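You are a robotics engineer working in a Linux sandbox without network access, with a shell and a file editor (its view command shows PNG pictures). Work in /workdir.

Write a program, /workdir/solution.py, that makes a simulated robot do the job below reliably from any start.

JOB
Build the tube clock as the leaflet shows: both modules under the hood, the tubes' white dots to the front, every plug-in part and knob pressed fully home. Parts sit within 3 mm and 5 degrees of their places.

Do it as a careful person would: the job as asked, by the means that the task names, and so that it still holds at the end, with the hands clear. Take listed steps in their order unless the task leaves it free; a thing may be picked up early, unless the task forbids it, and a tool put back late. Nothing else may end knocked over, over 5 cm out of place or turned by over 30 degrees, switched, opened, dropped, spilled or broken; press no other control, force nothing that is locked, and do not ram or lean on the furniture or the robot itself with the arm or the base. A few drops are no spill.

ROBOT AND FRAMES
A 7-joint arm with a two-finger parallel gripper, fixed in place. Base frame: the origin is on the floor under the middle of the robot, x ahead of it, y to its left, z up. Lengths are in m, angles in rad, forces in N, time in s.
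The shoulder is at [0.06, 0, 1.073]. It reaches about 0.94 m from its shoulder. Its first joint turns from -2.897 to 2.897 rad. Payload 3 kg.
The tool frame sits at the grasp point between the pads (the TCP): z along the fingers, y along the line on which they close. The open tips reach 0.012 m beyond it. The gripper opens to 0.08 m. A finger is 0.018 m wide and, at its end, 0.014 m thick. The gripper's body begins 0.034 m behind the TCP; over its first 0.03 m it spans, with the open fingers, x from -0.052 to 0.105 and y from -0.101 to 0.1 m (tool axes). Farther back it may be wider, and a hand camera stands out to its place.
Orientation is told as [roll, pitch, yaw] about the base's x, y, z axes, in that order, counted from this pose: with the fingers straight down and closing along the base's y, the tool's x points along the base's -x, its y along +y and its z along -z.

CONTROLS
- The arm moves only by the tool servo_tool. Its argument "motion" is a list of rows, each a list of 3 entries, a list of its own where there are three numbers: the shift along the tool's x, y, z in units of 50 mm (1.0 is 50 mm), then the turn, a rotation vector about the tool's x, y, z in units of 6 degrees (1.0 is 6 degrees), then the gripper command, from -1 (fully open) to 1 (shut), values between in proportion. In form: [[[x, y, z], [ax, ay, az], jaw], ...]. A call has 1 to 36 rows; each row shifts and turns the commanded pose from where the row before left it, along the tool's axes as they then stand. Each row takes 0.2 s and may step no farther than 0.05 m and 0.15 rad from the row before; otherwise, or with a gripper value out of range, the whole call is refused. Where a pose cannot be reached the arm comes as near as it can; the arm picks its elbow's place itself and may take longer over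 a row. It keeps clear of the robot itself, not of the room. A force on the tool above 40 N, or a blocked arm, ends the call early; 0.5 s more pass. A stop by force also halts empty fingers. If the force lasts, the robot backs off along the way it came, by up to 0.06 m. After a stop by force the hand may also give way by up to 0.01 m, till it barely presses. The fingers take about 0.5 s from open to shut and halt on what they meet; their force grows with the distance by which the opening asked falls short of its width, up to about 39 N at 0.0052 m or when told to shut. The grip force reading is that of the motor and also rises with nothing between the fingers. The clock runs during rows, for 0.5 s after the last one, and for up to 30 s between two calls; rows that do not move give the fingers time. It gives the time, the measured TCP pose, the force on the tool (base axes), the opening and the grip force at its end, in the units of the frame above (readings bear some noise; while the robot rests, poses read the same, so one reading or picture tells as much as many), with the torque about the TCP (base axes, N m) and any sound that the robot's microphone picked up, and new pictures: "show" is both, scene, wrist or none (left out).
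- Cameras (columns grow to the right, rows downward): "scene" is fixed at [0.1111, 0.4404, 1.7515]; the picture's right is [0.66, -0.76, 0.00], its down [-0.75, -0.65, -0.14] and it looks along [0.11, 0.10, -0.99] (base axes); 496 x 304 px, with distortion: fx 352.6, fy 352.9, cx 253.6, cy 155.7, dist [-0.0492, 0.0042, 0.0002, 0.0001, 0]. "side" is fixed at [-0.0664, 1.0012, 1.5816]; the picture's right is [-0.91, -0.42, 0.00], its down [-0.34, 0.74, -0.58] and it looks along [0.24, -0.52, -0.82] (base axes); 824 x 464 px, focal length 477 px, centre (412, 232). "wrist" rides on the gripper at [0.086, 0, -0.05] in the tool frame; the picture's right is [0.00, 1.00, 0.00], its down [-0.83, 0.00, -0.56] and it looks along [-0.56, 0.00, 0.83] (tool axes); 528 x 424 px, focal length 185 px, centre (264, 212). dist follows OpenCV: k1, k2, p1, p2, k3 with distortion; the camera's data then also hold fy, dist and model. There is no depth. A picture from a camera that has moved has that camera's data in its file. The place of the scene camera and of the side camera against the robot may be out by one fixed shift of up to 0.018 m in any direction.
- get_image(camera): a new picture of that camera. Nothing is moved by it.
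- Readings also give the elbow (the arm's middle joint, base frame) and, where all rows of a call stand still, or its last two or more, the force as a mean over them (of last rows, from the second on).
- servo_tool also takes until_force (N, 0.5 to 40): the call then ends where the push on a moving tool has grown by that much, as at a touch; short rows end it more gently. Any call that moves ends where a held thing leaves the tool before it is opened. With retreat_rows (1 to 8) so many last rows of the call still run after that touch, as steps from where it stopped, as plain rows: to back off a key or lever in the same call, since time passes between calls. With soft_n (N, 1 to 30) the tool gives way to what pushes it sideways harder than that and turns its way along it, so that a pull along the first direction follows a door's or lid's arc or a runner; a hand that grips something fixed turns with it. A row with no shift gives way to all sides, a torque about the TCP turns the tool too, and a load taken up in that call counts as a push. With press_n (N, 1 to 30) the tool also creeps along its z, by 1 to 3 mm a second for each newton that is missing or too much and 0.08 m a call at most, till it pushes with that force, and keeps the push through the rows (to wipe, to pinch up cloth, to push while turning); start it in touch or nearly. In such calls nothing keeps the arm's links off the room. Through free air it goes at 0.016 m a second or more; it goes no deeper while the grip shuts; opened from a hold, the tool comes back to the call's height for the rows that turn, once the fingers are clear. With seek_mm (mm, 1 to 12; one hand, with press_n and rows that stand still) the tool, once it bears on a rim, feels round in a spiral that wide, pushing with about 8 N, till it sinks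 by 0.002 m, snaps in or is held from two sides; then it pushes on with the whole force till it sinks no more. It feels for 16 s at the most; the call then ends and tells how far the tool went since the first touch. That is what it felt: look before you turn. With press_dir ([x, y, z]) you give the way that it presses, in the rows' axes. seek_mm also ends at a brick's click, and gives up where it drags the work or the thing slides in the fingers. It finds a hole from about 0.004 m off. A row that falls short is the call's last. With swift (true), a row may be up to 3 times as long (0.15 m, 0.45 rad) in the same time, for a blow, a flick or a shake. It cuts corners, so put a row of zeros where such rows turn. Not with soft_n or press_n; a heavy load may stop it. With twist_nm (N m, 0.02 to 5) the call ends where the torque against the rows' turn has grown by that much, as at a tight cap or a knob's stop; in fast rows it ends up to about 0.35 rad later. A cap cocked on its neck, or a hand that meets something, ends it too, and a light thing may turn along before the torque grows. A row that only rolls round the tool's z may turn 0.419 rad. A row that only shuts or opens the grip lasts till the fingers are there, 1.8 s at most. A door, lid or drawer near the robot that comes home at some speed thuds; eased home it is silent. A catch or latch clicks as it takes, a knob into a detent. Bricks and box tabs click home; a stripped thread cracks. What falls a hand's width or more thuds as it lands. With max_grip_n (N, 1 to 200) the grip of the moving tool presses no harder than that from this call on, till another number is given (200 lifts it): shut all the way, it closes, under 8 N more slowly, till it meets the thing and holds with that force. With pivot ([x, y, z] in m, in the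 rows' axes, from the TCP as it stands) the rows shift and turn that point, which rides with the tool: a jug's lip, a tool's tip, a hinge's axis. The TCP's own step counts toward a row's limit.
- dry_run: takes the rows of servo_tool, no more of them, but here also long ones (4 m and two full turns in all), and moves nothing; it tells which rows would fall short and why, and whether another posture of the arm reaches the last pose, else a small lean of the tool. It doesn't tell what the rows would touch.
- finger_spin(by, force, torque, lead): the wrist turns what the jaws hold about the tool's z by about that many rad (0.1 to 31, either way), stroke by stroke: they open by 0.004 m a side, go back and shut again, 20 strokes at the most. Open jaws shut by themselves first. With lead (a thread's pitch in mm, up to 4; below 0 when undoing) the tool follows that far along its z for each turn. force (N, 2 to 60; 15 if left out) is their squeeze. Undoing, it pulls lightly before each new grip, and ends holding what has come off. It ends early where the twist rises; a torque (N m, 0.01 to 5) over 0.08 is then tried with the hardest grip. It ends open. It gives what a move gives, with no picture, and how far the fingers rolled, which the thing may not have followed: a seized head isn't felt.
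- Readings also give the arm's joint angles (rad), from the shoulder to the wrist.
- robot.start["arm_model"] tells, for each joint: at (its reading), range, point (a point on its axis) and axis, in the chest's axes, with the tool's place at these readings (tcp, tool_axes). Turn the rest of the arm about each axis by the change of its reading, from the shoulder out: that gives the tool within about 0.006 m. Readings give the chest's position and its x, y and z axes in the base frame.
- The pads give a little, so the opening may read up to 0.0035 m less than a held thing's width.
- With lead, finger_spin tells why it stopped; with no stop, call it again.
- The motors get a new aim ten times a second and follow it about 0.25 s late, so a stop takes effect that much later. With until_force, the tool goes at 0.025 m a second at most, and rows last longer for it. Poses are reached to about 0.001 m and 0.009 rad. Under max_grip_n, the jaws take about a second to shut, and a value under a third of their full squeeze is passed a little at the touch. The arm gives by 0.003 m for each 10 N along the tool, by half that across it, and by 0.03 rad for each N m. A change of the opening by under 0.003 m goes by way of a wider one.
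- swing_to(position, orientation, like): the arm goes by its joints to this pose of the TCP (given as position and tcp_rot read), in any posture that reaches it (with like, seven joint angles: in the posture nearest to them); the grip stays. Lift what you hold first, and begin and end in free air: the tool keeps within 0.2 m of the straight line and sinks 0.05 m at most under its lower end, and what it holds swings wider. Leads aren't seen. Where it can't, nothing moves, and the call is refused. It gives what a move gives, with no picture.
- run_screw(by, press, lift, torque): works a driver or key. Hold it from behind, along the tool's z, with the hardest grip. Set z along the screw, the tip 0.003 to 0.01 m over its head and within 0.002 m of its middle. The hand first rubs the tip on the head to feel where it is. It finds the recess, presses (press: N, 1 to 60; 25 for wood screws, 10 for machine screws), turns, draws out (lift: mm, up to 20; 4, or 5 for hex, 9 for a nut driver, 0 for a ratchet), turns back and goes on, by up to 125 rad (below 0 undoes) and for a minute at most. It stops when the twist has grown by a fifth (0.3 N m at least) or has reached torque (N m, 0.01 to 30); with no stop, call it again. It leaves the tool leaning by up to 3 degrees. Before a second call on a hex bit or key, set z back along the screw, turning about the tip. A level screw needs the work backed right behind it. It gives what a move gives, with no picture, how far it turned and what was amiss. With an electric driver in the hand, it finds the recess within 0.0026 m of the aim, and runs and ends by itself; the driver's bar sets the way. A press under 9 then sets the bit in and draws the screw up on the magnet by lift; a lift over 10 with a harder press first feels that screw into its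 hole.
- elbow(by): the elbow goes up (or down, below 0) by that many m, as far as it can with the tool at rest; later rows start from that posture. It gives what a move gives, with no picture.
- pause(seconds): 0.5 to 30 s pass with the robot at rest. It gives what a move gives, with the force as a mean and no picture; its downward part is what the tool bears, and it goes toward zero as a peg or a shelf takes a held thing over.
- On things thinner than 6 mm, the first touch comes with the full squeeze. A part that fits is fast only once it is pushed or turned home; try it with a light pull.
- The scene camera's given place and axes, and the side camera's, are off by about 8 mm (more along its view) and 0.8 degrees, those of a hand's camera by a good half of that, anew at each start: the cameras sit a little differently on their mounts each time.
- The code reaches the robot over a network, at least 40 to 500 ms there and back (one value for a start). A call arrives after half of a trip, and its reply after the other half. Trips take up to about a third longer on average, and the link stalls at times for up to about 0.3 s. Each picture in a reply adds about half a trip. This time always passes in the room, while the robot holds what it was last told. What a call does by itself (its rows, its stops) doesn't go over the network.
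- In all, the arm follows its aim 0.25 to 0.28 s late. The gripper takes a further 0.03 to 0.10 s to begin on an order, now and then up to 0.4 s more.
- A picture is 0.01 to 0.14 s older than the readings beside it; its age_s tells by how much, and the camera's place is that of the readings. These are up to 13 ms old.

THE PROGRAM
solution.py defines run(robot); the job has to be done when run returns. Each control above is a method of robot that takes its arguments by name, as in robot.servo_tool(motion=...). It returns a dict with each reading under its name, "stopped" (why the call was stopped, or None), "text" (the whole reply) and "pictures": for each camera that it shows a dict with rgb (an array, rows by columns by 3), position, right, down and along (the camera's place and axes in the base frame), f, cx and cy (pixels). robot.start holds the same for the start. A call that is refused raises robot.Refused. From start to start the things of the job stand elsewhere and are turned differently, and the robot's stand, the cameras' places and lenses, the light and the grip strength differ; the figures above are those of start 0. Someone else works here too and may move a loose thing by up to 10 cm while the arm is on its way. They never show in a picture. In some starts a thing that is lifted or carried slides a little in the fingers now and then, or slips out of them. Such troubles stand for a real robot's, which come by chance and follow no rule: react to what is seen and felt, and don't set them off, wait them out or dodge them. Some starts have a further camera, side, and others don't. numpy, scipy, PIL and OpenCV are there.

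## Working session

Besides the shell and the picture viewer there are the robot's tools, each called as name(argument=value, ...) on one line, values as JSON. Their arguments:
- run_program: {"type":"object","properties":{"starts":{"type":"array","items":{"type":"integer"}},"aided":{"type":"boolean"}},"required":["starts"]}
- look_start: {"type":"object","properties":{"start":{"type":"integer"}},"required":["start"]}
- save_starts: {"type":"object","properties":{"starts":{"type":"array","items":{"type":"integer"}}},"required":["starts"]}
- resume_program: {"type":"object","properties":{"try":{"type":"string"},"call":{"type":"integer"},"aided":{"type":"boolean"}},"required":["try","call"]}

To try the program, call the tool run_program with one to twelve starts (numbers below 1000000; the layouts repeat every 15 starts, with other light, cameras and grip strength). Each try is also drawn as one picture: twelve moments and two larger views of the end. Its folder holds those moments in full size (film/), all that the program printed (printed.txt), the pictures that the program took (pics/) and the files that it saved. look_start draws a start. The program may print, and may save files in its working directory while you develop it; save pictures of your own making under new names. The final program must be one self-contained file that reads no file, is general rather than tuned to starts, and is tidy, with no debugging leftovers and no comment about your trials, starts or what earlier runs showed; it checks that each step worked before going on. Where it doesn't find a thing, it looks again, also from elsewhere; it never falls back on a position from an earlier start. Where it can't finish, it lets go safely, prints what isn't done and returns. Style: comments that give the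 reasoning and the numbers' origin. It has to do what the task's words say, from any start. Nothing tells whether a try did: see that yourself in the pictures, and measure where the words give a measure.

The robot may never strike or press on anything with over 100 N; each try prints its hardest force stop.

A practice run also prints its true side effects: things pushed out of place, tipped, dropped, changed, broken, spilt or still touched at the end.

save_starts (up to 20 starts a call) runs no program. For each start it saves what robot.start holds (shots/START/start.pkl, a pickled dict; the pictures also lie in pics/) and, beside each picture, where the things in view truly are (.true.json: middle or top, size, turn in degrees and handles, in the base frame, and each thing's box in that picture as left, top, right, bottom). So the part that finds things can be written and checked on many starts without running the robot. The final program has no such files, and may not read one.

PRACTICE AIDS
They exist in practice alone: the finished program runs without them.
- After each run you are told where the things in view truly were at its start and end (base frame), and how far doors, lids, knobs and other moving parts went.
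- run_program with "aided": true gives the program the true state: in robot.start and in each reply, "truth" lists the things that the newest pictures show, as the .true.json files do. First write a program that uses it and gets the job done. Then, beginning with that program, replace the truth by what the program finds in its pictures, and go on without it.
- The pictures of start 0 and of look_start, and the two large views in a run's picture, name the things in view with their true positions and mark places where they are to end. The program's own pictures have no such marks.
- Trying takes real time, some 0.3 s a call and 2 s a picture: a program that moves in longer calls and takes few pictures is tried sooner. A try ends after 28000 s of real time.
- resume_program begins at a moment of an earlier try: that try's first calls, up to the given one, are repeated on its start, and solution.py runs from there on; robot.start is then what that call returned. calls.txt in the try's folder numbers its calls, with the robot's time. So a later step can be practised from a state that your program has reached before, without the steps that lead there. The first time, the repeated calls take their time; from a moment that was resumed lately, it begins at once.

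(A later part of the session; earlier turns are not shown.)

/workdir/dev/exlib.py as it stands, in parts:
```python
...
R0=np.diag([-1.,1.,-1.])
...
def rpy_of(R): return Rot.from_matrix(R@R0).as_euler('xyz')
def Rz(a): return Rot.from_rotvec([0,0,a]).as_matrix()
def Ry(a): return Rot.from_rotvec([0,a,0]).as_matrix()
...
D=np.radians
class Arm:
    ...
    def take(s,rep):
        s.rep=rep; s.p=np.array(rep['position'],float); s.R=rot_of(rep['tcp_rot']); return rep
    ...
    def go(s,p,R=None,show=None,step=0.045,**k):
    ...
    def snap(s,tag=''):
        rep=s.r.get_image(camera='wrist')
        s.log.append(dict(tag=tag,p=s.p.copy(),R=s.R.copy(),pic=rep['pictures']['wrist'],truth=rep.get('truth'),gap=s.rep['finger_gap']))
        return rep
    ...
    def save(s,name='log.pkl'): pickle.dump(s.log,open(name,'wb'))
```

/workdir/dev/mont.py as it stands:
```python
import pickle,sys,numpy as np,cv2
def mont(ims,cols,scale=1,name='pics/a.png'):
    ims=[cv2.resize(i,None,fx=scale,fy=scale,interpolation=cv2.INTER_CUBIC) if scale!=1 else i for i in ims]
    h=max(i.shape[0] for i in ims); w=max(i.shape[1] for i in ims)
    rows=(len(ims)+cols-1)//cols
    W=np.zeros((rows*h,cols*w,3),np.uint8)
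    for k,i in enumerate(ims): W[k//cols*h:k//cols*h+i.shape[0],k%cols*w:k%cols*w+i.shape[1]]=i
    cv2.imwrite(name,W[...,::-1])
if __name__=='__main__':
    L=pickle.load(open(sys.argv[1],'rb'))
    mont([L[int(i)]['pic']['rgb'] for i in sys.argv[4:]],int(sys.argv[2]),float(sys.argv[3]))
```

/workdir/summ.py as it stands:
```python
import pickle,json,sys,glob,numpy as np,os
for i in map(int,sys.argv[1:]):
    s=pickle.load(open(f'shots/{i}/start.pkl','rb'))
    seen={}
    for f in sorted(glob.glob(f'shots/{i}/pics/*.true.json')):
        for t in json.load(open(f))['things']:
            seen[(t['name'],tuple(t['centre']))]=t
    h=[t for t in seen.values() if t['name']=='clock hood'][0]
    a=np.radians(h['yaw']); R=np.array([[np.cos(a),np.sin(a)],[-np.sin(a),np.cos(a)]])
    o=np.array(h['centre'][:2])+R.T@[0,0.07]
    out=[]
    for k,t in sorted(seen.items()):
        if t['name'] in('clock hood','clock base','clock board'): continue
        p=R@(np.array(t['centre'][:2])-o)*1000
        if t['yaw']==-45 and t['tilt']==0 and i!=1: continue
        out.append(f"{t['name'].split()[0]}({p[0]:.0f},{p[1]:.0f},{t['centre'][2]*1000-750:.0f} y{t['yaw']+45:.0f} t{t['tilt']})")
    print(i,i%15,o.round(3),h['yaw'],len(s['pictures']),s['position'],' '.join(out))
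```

View /workdir/pics/a.png

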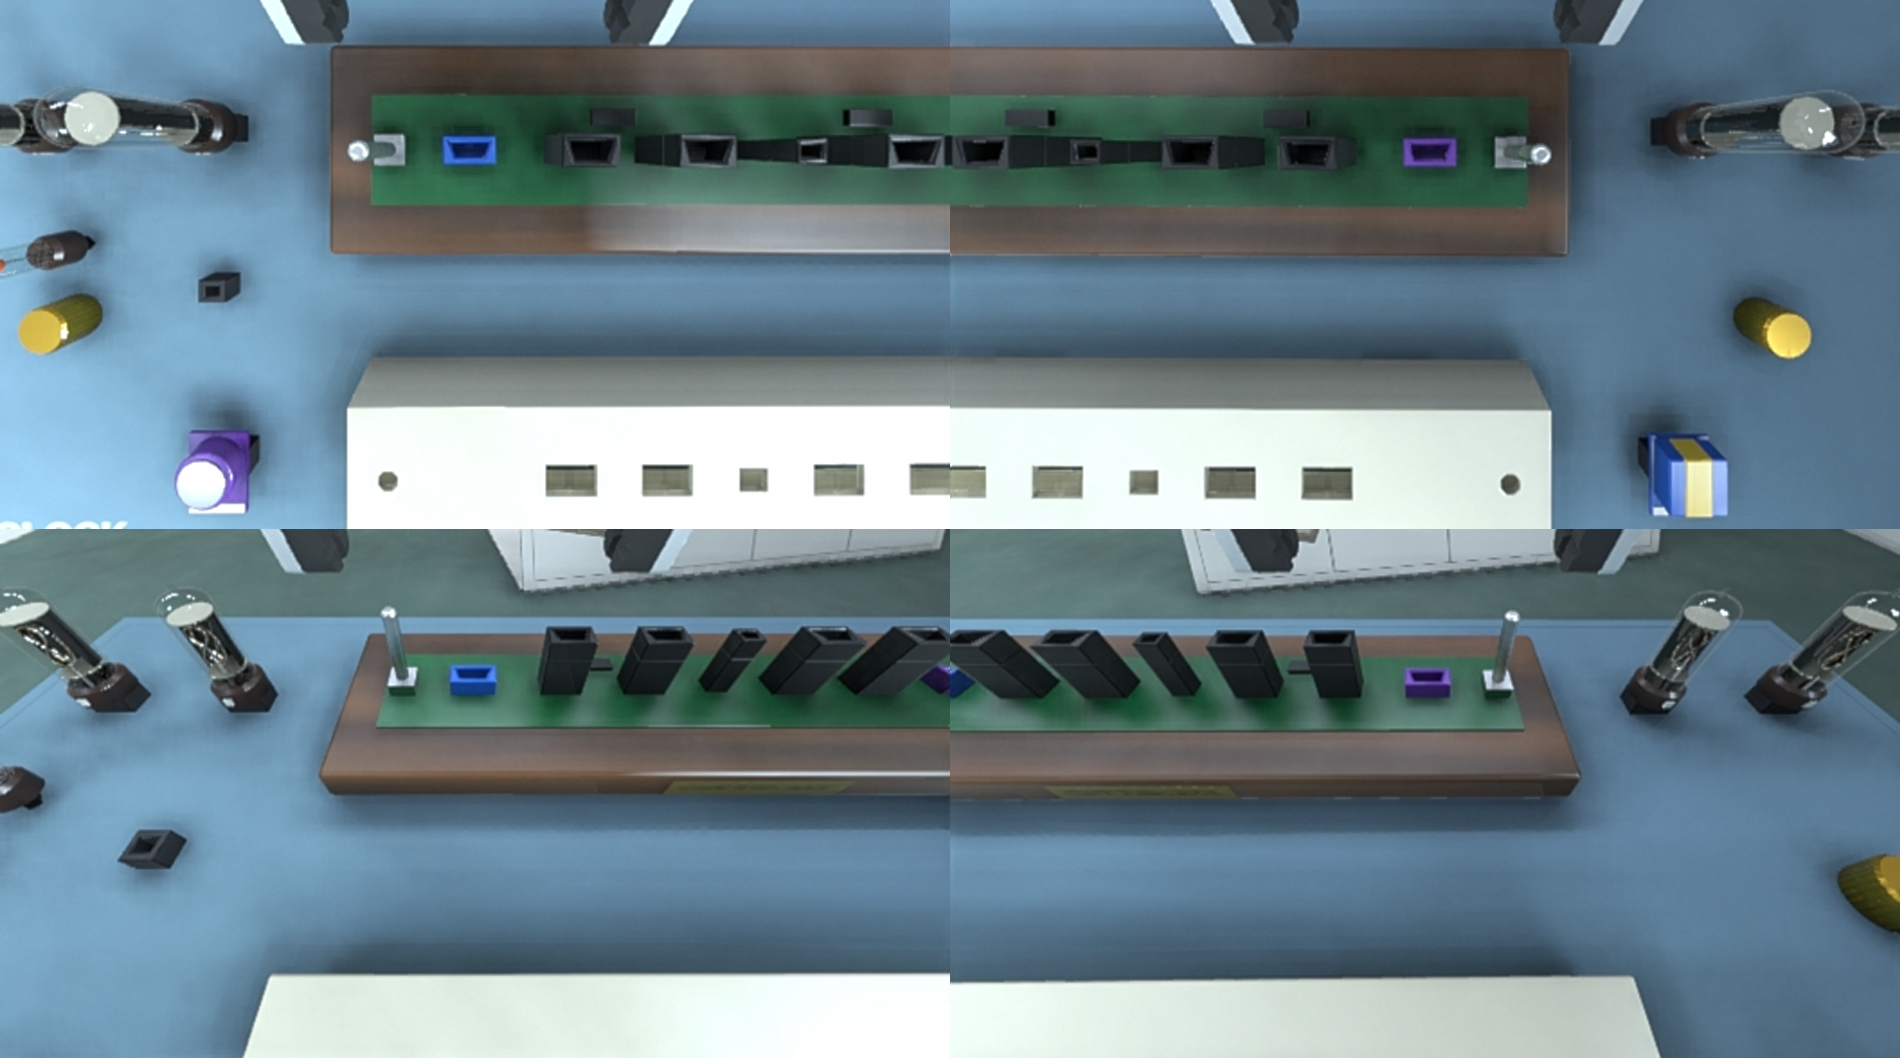

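View /workdir/pics/b.png

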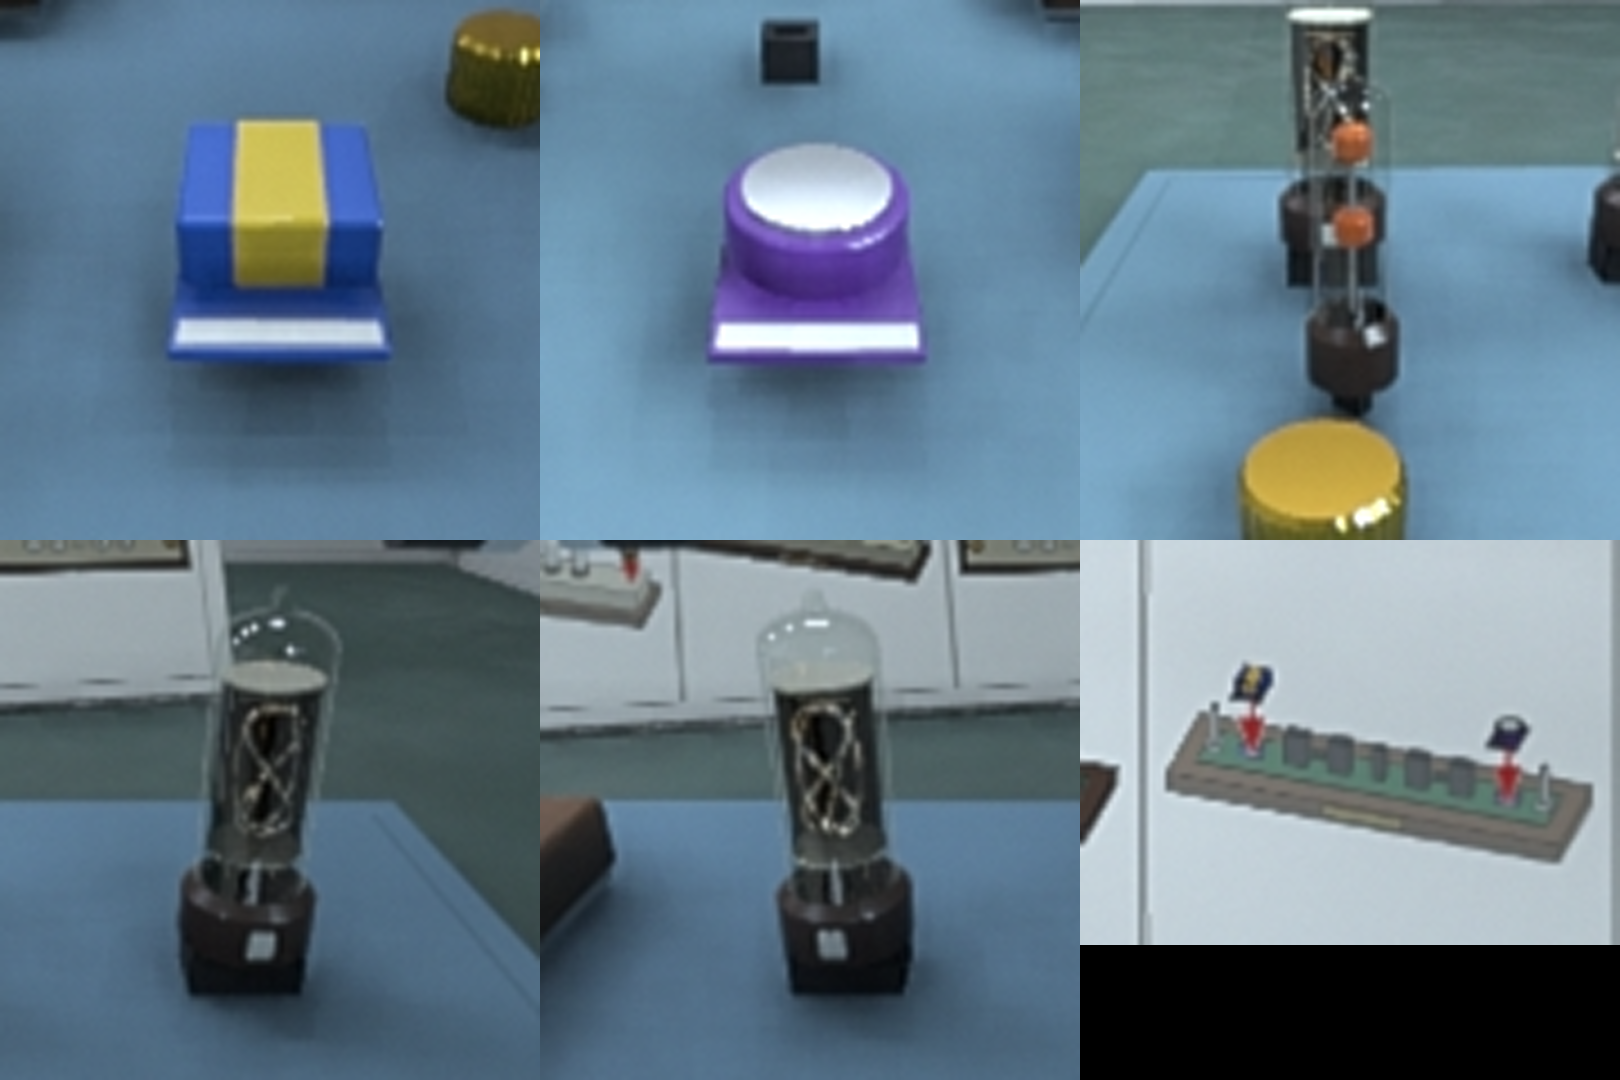

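```bash
cd /workdir; pip list 2>/dev/null | head -30; cat > dev/ex2.py <<'E'
def run(robot):
    a=Arm(robot)
    T=robot.start['truth']
    h=[t for t in T if t['name']=='clock hood'][0]
    M=Rz(D(h['yaw'])); o=np.array(h['centre'])+M@[0,0.07,0]; o[2]=0.75
    W=lambda u,v,z:o+M@np.array([u,v,z])/1000
    def tool(u,v,z,yaw,tilt=0,tag=''):
        a.go(W(u,v,z),Rz(D(45+yaw))@Ry(D(tilt))@R0); return a.snap(tag)
    def up(z=160): a.go([a.p[0],a.p[1],0.75+z/1000])
    tool(0,0,250,0,0,'cal')
    tool(0,0,120,0,0,'cal')
    tool(0,30,110,0,30,'cal')
    tool(50,0,110,-90,0,'cal')
    tool(-100,0,110,-90,25,'cal')
    tool(-50,0,110,90,0,'cal')
    tool(100,0,110,90,25,'cal')
    tool(0,-30,110,170,0,'cal')
    tool(130,60,90,90,0,'cal')
    tool(-130,60,90,-90,0,'cal')
    # lamp, low views
    up()
    for yaw in(-90,-60,-30,0,30):
        R=Rz(D(45+yaw))@Ry(D(-25))@R0
        c=W(-388,-61,0)+Rz(D(45+yaw))@np.array([-0.085,0,0.04])
        p=c-R@np.array([0.086,0,-0.05])
        a.go(p+[0,0,0.08],R); a.go(p,R,step=0.02,until_force=5); a.snap('lamp'); a.go(p+[0,0,0.08],R)
    up()
    # lying tube
    tool(304,9,160,0)
    tool(304,-10,60,0,0,'lying')
    tool(304,60,75,0,30,'lying')
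    tool(304,9,60,90,0,'lying')
    tool(310,0,60,170,0,'lying')
    up()
    # knob underside
    tool(-316,-10,120,0)
    a.go(W(-316,-10,40)); a.go(W(-316,-10,14),step=0.01); a.snap('knob')
    a.jaw=1; a.take(robot.servo_tool(motion=[[[0,0,0],[0,0,0],1]]*3)); print(a.rep['text'])
    up(300); a.snap('knob held')
    sc=robot.start['pictures']['scene']
    p=sc['position']+sc['along']*0.12
    for yaw in (0,1.5,3,-1.5):
        try:
            a.take(robot.swing_to(position=list(p),orientation=[np.pi,0,yaw])); break
        except robot.Refused as e: print(e)
    print(a.rep['text'])
    a.log.append(dict(tag='under',p=a.p,R=a.R,pic=robot.get_image(camera='scene')['pictures']['scene']))
    a.save()
E
cat dev/exlib.py dev/ex2.py > solution.py
```

```text
(no output)
```

run_program(starts=[0], aided=true)

```text
start 0: the program ran to its end; ended at 95 s after 66 calls; force stops 0; side effects: ck knob0 is still touched; picture: runs/004_start0/film.png
truly, at the start (base frame, m): clock hood middle [0.198, 0.509, 0.766], turned -45.0 degrees; blue power module middle [0.346, 0.339, 0.762], turned -45.0 degrees; purple timer module middle [0.028, 0.658, 0.762], turned -45.0 degrees; number tube middle [0.085, 0.82, 0.786], turned -45.0 degrees; number tube middle [0.134, 0.771, 0.786], turned -45.0 degrees; number tube middle [0.46, 0.445, 0.786], turned -45.0 degrees; number tube middle [0.469, 0.35, 0.761], turned 154.0 degrees; colon lamp middle [-0.07, 0.79, 0.769], turned -20.0 degrees; brass knob middle [0.017, 0.775, 0.758], turned -27.0 degrees; brass knob middle [0.444, 0.356, 0.758], turned -103.0 degrees
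truly, at the end (base frame, m): clock hood middle [0.198, 0.509, 0.766], turned -45.0 degrees; blue power module middle [0.346, 0.339, 0.762], turned -45.0 degrees; purple timer module middle [0.028, 0.658, 0.762], turned -45.0 degrees; number tube middle [0.085, 0.82, 0.786], turned -45.0 degrees; number tube middle [0.134, 0.771, 0.786], turned -45.0 degrees; number tube middle [0.46, 0.445, 0.786], turned -45.0 degrees; number tube middle [0.469, 0.35, 0.761], turned 154.0 degrees; colon lamp middle [-0.07, 0.79, 0.769], turned -20.0 degrees; brass knob middle [0.013, 0.775, 1.042], turned -27.0 degrees; brass knob middle [0.444, 0.356, 0.758], turned -103.0 degrees; clock base middle [0.29, 0.601, 0.783], turned -45.0 degrees; clock board middle [0.247, 0.559, 0.75], turned -45.0 degrees
.1  0.6 -2.3] rot [-0.05  0.   -0.1 ] q [2.368, 1.129, -0.935, 1.288, 0.883, 0.728, 0.077] F [-0.1, 0.1, 0.3] t 64.4 None
go err mm [-0.9 -3.6  3.1] rot [-0.11  0.29  0.08] q [1.944, 0.639, -1.279, 2.21, 0.81, 0.913, -0.628] F [1.2, 0.3, 0.5] t 68.5 None
go err mm [-1.3  2.4 -2.4] rot [-0.    0.11  0.02] q [1.768, 0.761, -0.998, 2.234, 1.038, 0.74, -0.761] F [0.7, 0.1, 0.3] t 70.0 None
go err mm [ 0.7 -0.6  1.2] rot [0.25 0.02 0.07] q [1.412, 1.037, -0.92, 1.518, 0.651, 1.517, -0.452] F [0.2, -0.4, 0.6] t 72.0 None
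go err mm [-0.1  1.   0.3] rot [ 0.11 -0.17 -0.22] q [1.454, 0.578, -0.698, 2.211, 0.7, 0.581, -2.131] F [-0.1, 0.2, -0.9] t 75.4 None
go err mm [ 0.1  0.3 -1.7] rot [-0.11  0.23  0.02] q [1.196, 0.475, -0.456, 2.267, 0.443, 0.48, -3.365] F [-0.4, -0.2, -0.4] t 78.4 None
go err mm [ 0.2 -2.4 -0.4] rot [-0.06 -0.    0.29] q [1.274, 0.22, -0.578, 2.293, 0.188, 0.668, -3.187] F [0.8, 1.0, 0.3] t 80.0 None
go err mm [0.  0.9 4.8] rot [-0.17  0.06 -0.09] q [1.99, 1.094, -0.661, 1.03, 0.63, 1.196, 0.6] F [-0.5, -0.6, -0.2] t 86.0 None
go err mm [ 1.5 -0.5  0.2] rot [-0.    0.06  0.11] q [1.951, 1.218, -0.595, 1.0, 0.641, 1.084, 0.6] F [0.6, 0.7, 0.2] t 87.6 None
go err mm [-2.   1.1  0.2] rot [-0.06 -0.11 -0.11] q [1.932, 1.276, -0.574, 0.948, 0.639, 1.066, 0.616] F [-0.1, 0.1, 0.1] t 88.9 None
time_s: 90.9
position: [0.0155, 0.776, 0.7641]
tcp_rot: [0.004, 0.0, 0.787]
contact_force: [-0.3, -0.1, -0.6]
mean force: [-0.02, -0.01, -0.01]
torque: [0.0, 0.01, 0.03]
finger_gap: 0.0196
gripper_force: 39.2
joint angles: [1.93, 1.276, -0.574, 0.948, 0.639, 1.065, 0.614]
elbow: [-0.0099, 0.3182, 1.0991]
joints allow a turn about the tool's z of: [1.571, -4.538]
chest position: [0.0001, -0.0002, 1.073]
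chest axes: [[1.0, 0.0, 0.0], [0.0, 1.0, 0.0], [0.0, 0.0, 1.0]]
go err mm [-2.3 -0.7 -1.8] rot [0. 0. 0.] q [1.909, 0.99, -0.689, 0.73, 0.564, 1.548, 0.684] F [-0.3, -0.3, 0.1] t 93.8 None
it found no way there; nothing moved
it found no way there; nothing moved
it found no way there; nothing moved
it found no way there; nothing moved
time_s: 93.8
position: [0.0132, 0.7753, 1.0482]
tcp_rot: [0.004, 0.0, 0.787]
contact_force: [-0.3, -0.3, 0.1]
torque: [0.02, 0.03, -0.01]
finger_gap: 0.0196
gripper_force: 38.5
joint angles: [1.909, 0.99, -0.689, 0.73, 0.564, 1.548, 0.684]
elbow: [0.0097, 0.3015, 1.1922]
joints allow a turn about the tool's z of: [1.396, -4.363]
chest position: [0.0001, -0.0002, 1.073]
chest axes: [[1.0, 0.0, 0.0], [0.0, 1.0, 0.0], [0.0, 0.0, 1.0]]
```

```bash
cd /workdir; python3 -c "
import sys; sys.path.insert(0,'dev')
from mont import *
L=pickle.load(open('runs/004_start0/log.pkl','rb'))
print([l['tag'] for l in L])
def crop(l,P,r):
    p=l['pic']; d=np.array(P)-p['position']; x=d@p['right']/(d@p['along'])*p['f']+p['cx']; y=d@p['down']/(d@p['along'])*p['f']+p['cy']
    return cv2.getRectSubPix(p['rgb'],(2*r,2*r),(round(x)+.5,round(y)+.5))[::-1,::-1]
ims=[crop(L[i],[-0.07,0.79,0.752],30) for i in range(10,15)]
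ims=[cv2.resize(i,None,fx=6,fy=6,interpolation=cv2.INTER_CUBIC) for i in ims]
ims+=[cv2.resize(crop(L[i],[0.469,0.35,0.761],72),None,fx=2.5,fy=2.5,interpolation=cv2.INTER_CUBIC) for i in range(16,20)]
ims+=[cv2.resize(crop(L[21],L[21]['p'],45),None,fx=4,fy=4,interpolation=cv2.INTER_CUBIC)]
mont(ims,5,1)
"
```

```text
['cal', 'cal', 'cal', 'cal', 'cal', 'cal', 'cal', 'cal', 'cal', 'cal', 'lamp', 'lamp', 'lamp', 'lamp', 'lamp', '', 'lying', 'lying', 'lying', 'lying', '', 'knob', 'knob held', 'under']
```

View /workdir/pics/a.png

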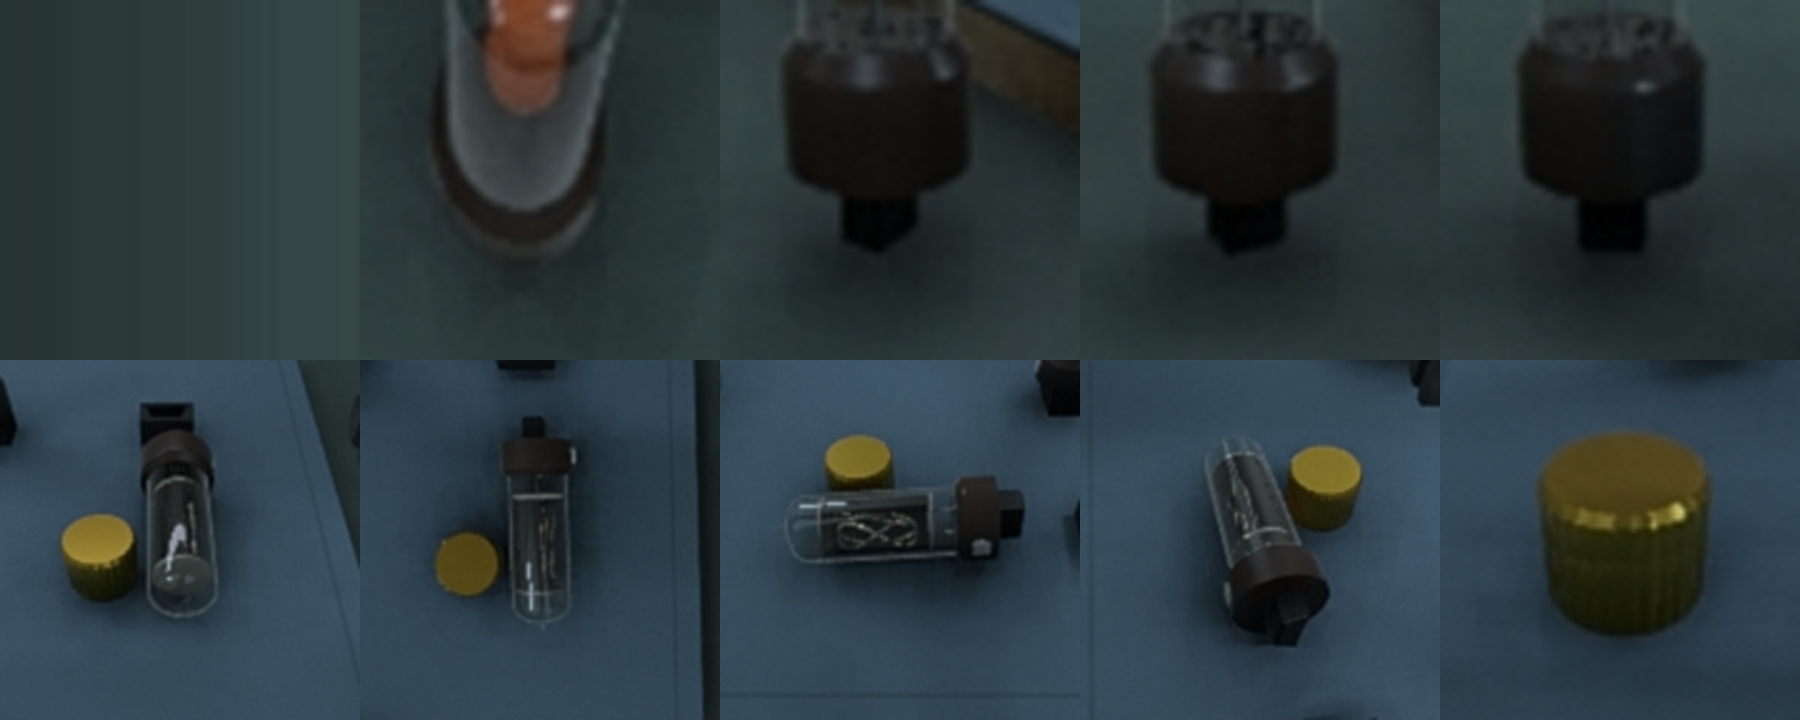

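```bash
cd /workdir; sed -n 11,22p runs/004_start0/printed.txt | cut -c1-260; cat > dev/ex3.py <<'E'
def run(robot):
    a=Arm(robot)
    T=robot.start['truth']
    h=[t for t in T if t['name']=='clock hood'][0]
    M=Rz(D(h['yaw'])); o=np.array(h['centre'])+M@[0,0.07,0]; o[2]=0.75
    W=lambda u,v,z:o+M@np.array([u,v,z])/1000
    def still(p,R,n=1):
        a.take(robot.servo_tool(motion=[[[0,0,0],[0,0,0],a.jaw]]*n))
        print('   still',((a.p-p)*1000).round(1),np.degrees(Rot.from_matrix(R.T@a.R).as_rotvec()).round(2),a.rep['time_s'])
    R=Rz(D(45))@R0
    for p in (W(0,0,150),W(-300,0,120),W(300,0,120)):
        a.go(p,R); still(p,R); still(p,R,3)
        a.take(robot.pause(seconds=1)); print('   pause',((a.p-p)*1000).round(1))
        a.go(p,R); a.go(p,R); a.go(p,R)
        for k in range(4):
            p0=a.p.copy(); a.take(robot.servo_tool(motion=[[[0.01,0,0],[0,0,0],-1]])); print('  0.5mm step',(R.T@(a.p-p0)*1000).round(2))
        p0=a.p.copy(); a.take(robot.servo_tool(motion=[[[0,0,0.1],[0,0,0],-1]]*10)); print('  50mm slow',(R.T@(a.p-p0)*1000).round(2))
        p0=a.p.copy(); a.take(robot.servo_tool(motion=[[[0,0,-0.5],[0,0,0],-1]]*2)); print('  50mm fast',(R.T@(a.p-p0)*1000).round(2))
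    print(a.rep['text'])
    print(robot.dry_run(motion=[[[0,0,-1],[0,0,0],-1],[[0,0,0],[0,0,30],-1],[[0,10,0],[0,0,0],-1]]))
    print(robot.elbow(by=0.1)['text'])
    a.take(robot.pause(seconds=0.5))
    a.go(W(270,-21,120),R); a.go(W(270,-21,40)); a.go(W(270,-21,14),step=0.01);a.go(W(270,-21,14),step=0.01)
    a.jaw=1; a.take(robot.servo_tool(motion=[[[0,0,0],[0,0,0],1]]*3))
    a.go(W(270,-21,300))
    sc=robot.start['pictures']['side']
    print(sc['position'],sc['along'])
    a.go(W(-150,-200,450),Rz(D(90))@R0)
    z=-sc['along']; x=np.array([0,0,1.])-z*z[2]; x/=np.linalg.norm(x)
    done=False
    for d in (0.13,0.2,0.3):
      for k in range(8):
        R=np.c_[x,np.cross(z,x),z]@Rz(k*np.pi/4)
        try:
            a.take(robot.swing_to(position=list(sc['position']+sc['along']*d),orientation=list(rpy_of(R)))); done=True; break
        except robot.Refused as e: print(d,k,e)
      if done: break
    print(a.rep['text'])
    a.log.append(dict(tag='under',p=a.p,R=a.R,pic=robot.get_image(camera='side')['pictures']['side']))
    a.save()
E
cat dev/exlib.py dev/ex3.py > solution.py
```

```text
go err mm [-2.6 -1.5  0.5] rot [ 0.17 -0.11  0.11] q [1.58, 0.658, -0.248, 1.555, 0.18, 0.951, 2.054] F [0.0, 0.6, -0.5] t 33.1 None
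go err mm [ 97.  -33.   18.8] rot [-0.14  9.19 -0.07] q [2.133, 1.641, -1.775, 0.815, 1.518, 1.808, 2.077] F [-0.1, 0.7, 0.2] t 35.5 None
go err mm [ 96.4 -33.7  97.6] rot [-0.12  9.19 -0.01] q [2.138, 1.642, -1.773, 0.824, 1.518, 1.806, 2.075] F [0.2, -0.4, 0.2] t 36.4 None
go err mm [ 94.8 -33.5  16.7] rot [-0.12  9.19 -0.01] q [2.138, 1.642, -1.772, 0.82, 1.518, 1.805, 2.079] F [0.1, -0.5, 0.3] t 37.6 None
go err mm [ 54.1 -25.7  10.1] rot [ 5.65  5.34 16.24] q [1.988, 1.613, -1.777, 0.442, 1.47, 1.778, 2.08] F [-0.1, -0.4, -0.2] t 38.9 None
go err mm [ 51.2 -25.1  84.8] rot [ 5.24  5.4  15.39] q [2.004, 1.621, -1.772, 0.461, 1.468, 1.766, 2.063] F [-0.6, 0.3, 0.4] t 39.9 None
go err mm [ 49.5 -25.6   4. ] rot [ 4.84  4.7  14.72] q [1.991, 1.621, -1.775, 0.433, 1.461, 1.765, 2.068] F [0.6, 1.0, -1.0] t 41.1 None
go err mm [-1.5  1.4  1. ] rot [-0.2   0.31 -0.06] q [2.246, 1.543, -1.389, 0.735, 0.998, 1.347, 1.326] F [-0.7, -0.8, 0.3] t 43.2 None
go err mm [ 1.2 -1.2  0.2] rot [-0.    0.19 -0.01] q [2.176, 1.613, -1.234, 0.644, 0.883, 1.243, 1.415] F [-0.3, -1.1, -0.5] t 47.1 None
go err mm [-0.4 -0.4 -0. ] rot [-0.   -0.21 -0.01] q [2.236, 1.44, -1.155, 0.777, 0.738, 1.271, 1.372] F [-0.3, 0.5, -1.1] t 48.5 None
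go err mm [-0.6  0.1 -0.4] rot [ 0.2   0.19 -0.19] q [2.375, 1.342, -1.086, 1.117, 0.826, 0.916, 0.744] F [0.1, -0.1, -0.7] t 50.0 None
go err mm [ 0.5  1.2 -0.1] rot [-0.15  0.08  0.18] q [2.314, 1.457, -1.009, 1.037, 0.826, 0.827, 0.801] F [0.4, 0.8, -0.8] t 53.9 None
```

run_program(starts=[1], aided=true)

```text
start 1: the program ran to its end; ended at 66 s after 74 calls; force stops 0; side effects: ck knob1 is still touched; picture: runs/005_start1/film.png
truly, at the start (base frame, m): clock hood middle [0.269, 0.368, 0.766], turned -45.0 degrees; blue power module middle [0.417, 0.198, 0.762], turned -45.0 degrees; purple timer module middle [0.099, 0.516, 0.762], turned -45.0 degrees; number tube middle [0.156, 0.679, 0.786], turned -45.0 degrees; number tube middle [0.205, 0.629, 0.786], turned -45.0 degrees; number tube middle [0.53, 0.304, 0.786], turned -45.0 degrees; number tube middle [0.58, 0.255, 0.786], turned -45.0 degrees; colon lamp middle [0.12, 0.637, 0.779], turned -89.0 degrees; brass knob middle [0.092, 0.615, 0.758], turned -45.0 degrees; brass knob middle [0.495, 0.212, 0.758], turned -45.0 degrees; clock base middle [0.361, 0.46, 0.783], turned -45.0 degrees; clock board middle [0.318, 0.417, 0.75], turned -45.0 degrees; clock leaflet middle [0.632, 0.564, 0.873], turned -35.0 degrees
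truly, at the end (base frame, m): clock hood middle [0.269, 0.368, 0.766], turned -45.0 degrees; blue power module middle [0.417, 0.198, 0.762], turned -45.0 degrees; purple timer module middle [0.099, 0.516, 0.762], turned -45.0 degrees; number tube middle [0.156, 0.679, 0.786], turned -45.0 degrees; number tube middle [0.205, 0.629, 0.786], turned -45.0 degrees; number tube middle [0.53, 0.304, 0.786], turned -45.0 degrees; number tube middle [0.58, 0.255, 0.786], turned -45.0 degrees; colon lamp middle [0.12, 0.637, 0.779], turned -89.0 degrees; brass knob middle [0.092, 0.615, 0.758], turned -45.0 degrees; brass knob middle [0.072, 0.384, 1.196], turned 0.0 degrees
625]
out of reach, approached as far as the arm can: row 1
chest position: [0.0001, -0.0, 1.0729]
chest axes: [[1.0, 0.0, 0.0], [0.0, 1.0, 0.0], [0.0, 0.0, 1.0]]
go err mm [-0.3 -0.1 -0.3] rot [ 0.11 -0.11  0.14] q [0.553, 0.169, -0.096, 2.461, 0.03, 0.51, -0.351] F [0.9, 0.4, -0.5] t 51.7 None
go err mm [ 0.6 -0.7  0.2] rot [-0.11  0.23 -0.06] q [0.525, 0.386, -0.063, 2.431, 0.073, 0.326, -0.384] F [0.9, 0.1, 0.2] t 52.8 None
go err mm [-1.   0.1 -0.7] rot [0. 0. 0.] q [0.517, 0.463, -0.049, 2.414, 0.08, 0.267, -0.387] F [-0.8, 0.5, 0.2] t 54.0 None
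go err mm [ 0.6  0.4 -0.9] rot [ 0.   -0.11  0.  ] q [0.515, 0.464, -0.049, 2.41, 0.08, 0.269, -0.389] F [0.0, 0.2, -0.4] t 54.9 None
go err mm [-0.1 -0.3  0.5] rot [-0.    0.11 -0.  ] q [0.52, -0.168, -0.066, 2.316, -0.014, 0.993, -0.321] F [0.4, 0.3, -1.2] t 58.7 None
[-0.346   0.3627  1.4756] [ 0.7506  0.0194 -0.6604]
go err mm [0.4 1.8 1. ] rot [-0.17 -0.11 -0.07] q [1.07, -0.6, 0.358, 2.272, 0.202, 1.44, -0.229] F [-0.1, -0.1, 0.3] t 61.6 None
0.13 0 it found no way there; nothing moved
0.13 1 it found no way there; nothing moved
0.13 2 it found no way there; nothing moved
0.13 3 it found no way there; nothing moved
0.13 4 it found no way there; nothing moved
0.13 5 it found no way there; nothing moved
0.13 6 it found no way there; nothing moved
0.13 7 it found no way there; nothing moved
0.2 0 it found no way there; nothing moved
0.2 1 it found no way there; nothing moved
0.2 2 it found no way there; nothing moved
0.2 3 it found no way there; nothing moved
0.2 4 it found no way there; nothing moved
0.2 5 it found no way there; nothing moved
0.2 6 it found no way there; nothing moved
0.2 7 it found no way there; nothing moved
0.3 0 it found no way there; nothing moved
0.3 1 it found no way there; nothing moved
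0.3 2 it found no way there; nothing moved
0.3 3 it found no way there; nothing moved
0.3 4 it found no way there; nothing moved
0.3 5 it found no way there; nothing moved
0.3 6 it found no way there; nothing moved
0.3 7 it found no way there; nothing moved
time_s: 61.6
position: [0.0714, 0.3839, 1.201]
tcp_rot: [0.003, -0.002, 1.572]
contact_force: [-0.1, -0.1, 0.3]
torque: [0.06, 0.0, 0.0]
finger_gap: 0.0198
gripper_force: 42.0
joint angles: [1.07, -0.6, 0.358, 2.272, 0.202, 1.44, -0.229]
elbow: [-0.0181, -0.0862, 1.3797]
joints allow a turn about the tool's z of: [1.92, -4.189]
chest position: [0.0001, -0.0001, 1.0729]
chest axes: [[1.0, 0.0001, 0.0], [-0.0001, 1.0, 0.0001], [0.0, -0.0001, 1.0]]
```

```bash
cd /workdir; grep -v -E "^(chest|torque|finger_gap|gripper_force|tcp_rot)" runs/005_start1/printed.txt | head -52 | sed -e 's/ q \[[^]]*\]//' -e 's/ F \[[^]]*\]//' | cut -c1-900
```

```text
go err mm [ 0.6  0.  -0.8] rot [-0.    0.11  0.08] t 2.0 None
   still [ 0.7  0.  -0.5] [-0.    0.11  0.19] 2.9
   still [ 0.7 -0.1 -0.5] [-0.    0.11  0.19] 4.2
   pause [ 0.7 -0.1 -0.5]
go err mm [-0.2  0.7  0.5] rot [ 0.    0.11 -0.38] t 6.7 None
go err mm [-0.1 -0.9 -0.7] rot [ 0.   -0.4   0.19] t 7.6 None
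go err mm [-0.8  0.1  0.6] rot [-0.    0.11  0.19] t 8.4 None
  0.5mm step [-0.07 -0.07  0.  ]
  0.5mm step [ 0.85 -0.14 -0.1 ]
  0.5mm step [-0.14 -0.    0.1 ]
  0.5mm step [ 0.   0.  -0.1]
  50mm slow [ 0.92  0.92 50.  ]
  50mm fast [  0.49  -0.64 -50.2 ]
go err mm [-1.9 -0.1  1. ] rot [ 0.23 -0.   -0.09] t 17.8 None
   still [-1.8 -0.5  0.8] [-0.11 -0.11 -0.26] 18.7
   still [-1.8 -0.5  0.8] [-0.11 -0.11 -0.26] 19.9
   pause [-1.8 -0.5  0.8]
go err mm [ 0.5 -0.1  0. ] rot [-0.12  0.4   0.2 ] t 22.5 None
go err mm [-0.4  0.3 -0.3] rot [ 0.23 -0.4  -0.32] t 23.4 None
go err mm [ 0.7  0.1 -0.1] rot [-0.11 -0.    0.14] t 24.3 None
  0.5mm step [1.34 0.49 0.2 ]
  0.5mm step [-0.21 -0.07  0.  ]
  0.5mm step [ 1.06 -0.07  0.  ]
  0.5mm step [0. 0. 0.]
  50mm slow [-0.49 -0.07 50.3 ]
  50mm fast [  0.28  -0.85 -50.3 ]
go err mm [-0.2 -1.2 -0.4] rot [-0.17  0.   -0.03] t 34.9 None
   still [ 0.1 -0.5 -0.9] [0.   0.   0.08] 35.8
   still [ 0.1 -0.5 -0.9] [0.   0.   0.08] 37.1
   pause [ 0.1 -0.5 -0.9]
go err mm [-1.   0.4  0.4] rot [0.   0.   0.08] t 39.6 None
go err mm [ 0.1 -0.4  0.2] rot [0.   0.   0.08] t 40.5 None
go err mm [ 0.7  0.5 -0.2] rot [ 0.    0.   -0.38] t 41.3 None
  0.5mm step [-0.07 -0.07 -0.2 ]
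  0.5mm step [ 0.99 -0.28  0.8 ]
  0.5mm step [ 1.27  0.14 -0.1 ]
  0.5mm step [ 0.   0.  -1.1]
  50mm slow [-0.35  0.35 50.4 ]
  50mm fast [  0.35  -0.21 -51.1 ]
time_s: 48.6
position: [0.5298, 0.2043, 0.8711]
contact_force: [-1.3, -0.3, 0.6]
joint angles: [0.522, 0.232, -0.108, 2.358, 0.047, 0.552, -0.415]
elbow: [0.1961, 0.0688, 1.36]
joints allow a turn about the tool's z of: [2.618, -4.014]
{'stopped': None, 'text': 'would fall short: row 3 (row 3: joint 7 at its end (1 is at the shoulder); short by 0.042 m and 0.0 rad; no clear posture reaches the last pose from here; it does with the tool turned by [0.0, -0.524, 0.0] rad about the base axes)', 'would fall short': 'row 3 (row 3: joint 7 at its end (1 is at the shoulder); short by 0.042 m and 0.0 rad; no clear posture reaches the last pose from here; it does with the tool turned by [0.0, -0.524, 0.0] rad about the base axes)', 'truth': [{'name': 'clock hood', 'centre': [0.269, 0.368, 0.766], 'size': [0.32, 0.058, 0.032], 'yaw': -45.0, 'tilt': 0, 'foot_top_z': [0.75, 0.782]}, {'name': 'blue power module', 'centre': [0.417, 0.198, 0.762], 'size': [0.026, 0.036, 0.021], 'yaw': -45.0, 'tilt': 0, 'foot_top_z': [0.752, 0.773]}, {'name': 'purple timer module', 'centre': [0.099, 0.516, 0.762], 'size': [0.026, 0.036, 0.02], 'yaw': -
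time_s: 49.7
position: [0.5299, 0.2044, 0.8707]
contact_force: [-0.3, 0.9, -0.8]
joint angles: [0.522, 0.234, -0.108, 2.358, 0.047, 0.553, -0.414]
elbow: [0.1963, 0.0656, 1.3625]
out of reach, approached as far as the arm can: row 1
```

```bash
mkdir -p /workdir/src; cd /workdir
cat > src/10_geometry.py <<'E'

# ---------------------------------------------------------------------------
# Geometry. Lengths are in mm, poses are 4 x 4 matrices.
# ---------------------------------------------------------------------------

UP = np.array([0.0, 0.0, 1.0])


def pose(rotation=None, place=(0, 0, 0)):
    matrix = np.eye(4)
    if rotation is not None:
        matrix[:3, :3] = rotation
    matrix[:3, 3] = place
    return matrix


def shift(x, y, z):
    return pose(place=(x, y, z))


def turn(axis, degrees):
    return pose(Rotation.from_euler(axis, degrees, degrees=True).as_matrix())


def twist(six):
    """The pose of a shift (mm) and a rotation vector (degrees)."""
    return pose(cv2.Rodrigues(np.radians(np.asarray(six[3:], float)))[0], six[:3])


def untwist(matrix):
    return np.r_[matrix[:3, 3], Rotation.from_matrix(matrix[:3, :3]).as_rotvec(degrees=True)]


def inverse(matrix):
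    return pose(matrix[:3, :3].T, -matrix[:3, :3].T @ matrix[:3, 3])


def apply(matrix, points):
    return np.asarray(points, float) @ matrix[:3, :3].T + matrix[:3, 3]


def moved(matrix, offset):
    """A pose shifted along the axes of the frame that it is given in."""
    return pose(matrix[:3, :3], matrix[:3, 3] + offset)


def apart(first, second):
    """Distance (mm) and angle (degrees) between two poses."""
    six = untwist(inverse(first) @ second)
    return np.linalg.norm(six[:3]), np.linalg.norm(six[3:])


def blend(first, second, share):
    return first @ twist(untwist(inverse(first) @ second) * share)


def unit(vectors):
    return vectors / np.maximum(np.linalg.norm(vectors, axis=-1, keepdims=True), 1e-9)


def heading(vector):
    return np.degrees(np.arctan2(vector[1], vector[0]))


def lean(matrix):
    """Degrees between a pose's z and straight up."""
    return np.degrees(np.arccos(np.clip(matrix[2, 2], -1, 1)))


class Solid:
    """The convex hull of some points, in one paint."""

    def __init__(self, points, paint):
        self.points = np.asarray(points, float)
        self.paint = paint
        hull = ConvexHull(self.points)
        same = np.abs(hull.equations[:, None] - hull.equations[None]).max(axis=2) < 1e-4
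        first, face = np.unique(same.argmax(axis=1), return_inverse=True)
        self.normals, self.offsets = hull.equations[first, :3], hull.equations[first, 3]
        self.triangles, self.triangle_faces = hull.simplices, face
        edges = [(*np.delete(hull.simplices[i], k), face[i], face[j])
                 for i, others in enumerate(hull.neighbors) for k, j in enumerate(others)
                 if face[i] < face[j]]
        self.edges = np.array(edges)
        self.middle = (self.points.min(axis=0) + self.points.max(axis=0)) / 2
        self.radius = np.linalg.norm(self.points - self.middle, axis=1).max()

    def cast(self, origin, rays):
        """Where unit rays enter (inf for a miss), and by which face."""
        height = self.normals @ origin + self.offsets
        slope = rays @ self.normals.T
        crossing = -height / np.where(np.abs(slope) < 1e-9, 1e-9, slope)
        entries = np.where(slope <= -1e-9, crossing, -np.inf)
        leaves = np.where(slope > -1e-9, crossing, np.inf).min(axis=1)
        enters = entries.max(axis=1)
        return np.where((enters < leaves) & (enters > 0), enters, np.inf), entries.argmax(axis=1)

    def distance(self, points):
        """Height over the nearest face plane: below 0 inside, a little short near corners."""
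        return (points @ self.normals.T + self.offsets).max(axis=-1)

    def surface(self, spacing):
        """Points spread evenly over the faces, with their normals."""
        a, b, c = self.points[self.triangles].transpose(1, 0, 2)
        area = np.cumsum(np.linalg.norm(np.cross(b - a, c - a), axis=1) / 2)
        index = np.arange(max(4, int(area[-1] / spacing ** 2))) + 0.5
        which = np.searchsorted(area, index / len(index) * area[-1])
        # Multiples of the plastic number's powers fill a square without clumps.
        s, t = np.sqrt(index * 0.754878 % 1)[:, None], (index * 0.569840 % 1)[:, None]
        points = a[which] * (1 - s) + s * (b[which] * (1 - t) + c[which] * t)
        return points, self.normals[self.triangle_faces[which]]


def box(xs, ys, zs, paint=None):
    """A box between bounds; a single number is a size about zero."""
    xs, ys, zs = ((-s / 2, s / 2) if np.isscalar(s) else s for s in (xs, ys, zs))
    return Solid([(x, y, z) for x in xs for y in ys for z in zs], paint)


def lathe(profile, paint=None, at=(0, 0), sides=24):
    """A round body about z from (radius, height) pairs."""
    angle = np.arange(sides) * 2 * np.pi / sides
    # Corners stand a little out, so that the polygon's mean radius is the one asked for.
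    grow = 2 / (1 + np.cos(np.pi / sides))
    return Solid([(at[0] + grow * r * np.cos(a), at[1] + grow * r * np.sin(a), z)
                  for r, z in profile for a in angle], paint)


def rod(radius, low, high, paint=None, at=(0, 0), sides=24):
    return lathe([(radius, low), (radius, high)], paint, at, sides)


def ball(radius, height, paint):
    angle = np.radians([-75, -45, -15, 15, 45, 75])
    return lathe(list(zip(radius * np.cos(angle), height + radius * np.sin(angle))), paint, sides=12)
E
cat > dev/ortho.py <<'E'
import pickle,sys,numpy as np,cv2
from scipy.spatial.transform import Rotation
from scipy.spatial import ConvexHull
from scipy.optimize import least_squares
exec(open('/workdir/src/10_geometry.py').read())
def camT(p):
    R=np.c_[p['right'],p['down'],p['along']]; u,_,v=np.linalg.svd(R)
    return pose(u@v,p['position']*1000)
def proj(p,T,X):
    c=apply(inverse(T),X); return c[...,:2]/c[...,2:]*p['f']+[p['cx'],p['cy']]
L=pickle.load(open('runs/004_start0/log.pkl','rb'))[:10]
M=pose(place=(247.49,558.6,750))@turn('z',-45)
def ortho(l,T,us,vs,z,s):
    U,V=np.meshgrid(np.arange(us[0],us[1],1/s),np.arange(vs[1],vs[0],-1/s))
    px=proj(l['pic'],T,apply(M,np.dstack([U,V,0*U+z]))).astype('f4')
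    return cv2.remap(l['pic']['rgb'],px[...,0],px[...,1],cv2.INTER_CUBIC)
if __name__=='__main__':
    for l in L[:3]: print(untwist(inverse(pose(l['R'],l['p']*1000))@camT(l['pic'])).round(2))
    sys.path.insert(0,'dev'); from mont import mont
    mont([ortho(L[i],camT(L[i]['pic']),(-180,180),(-110,-30),32,2.5) for i in range(8)],2)
E
python3 dev/ortho.py
```

```text
[ 8.490e+01 -4.000e-02 -5.068e+01 -2.687e+01 -2.702e+01  8.726e+01]
[ 85.07   0.62 -50.7  -26.94 -26.77  87.13]
[ 85.04   0.12 -51.52 -26.89 -26.84  87.12]
```

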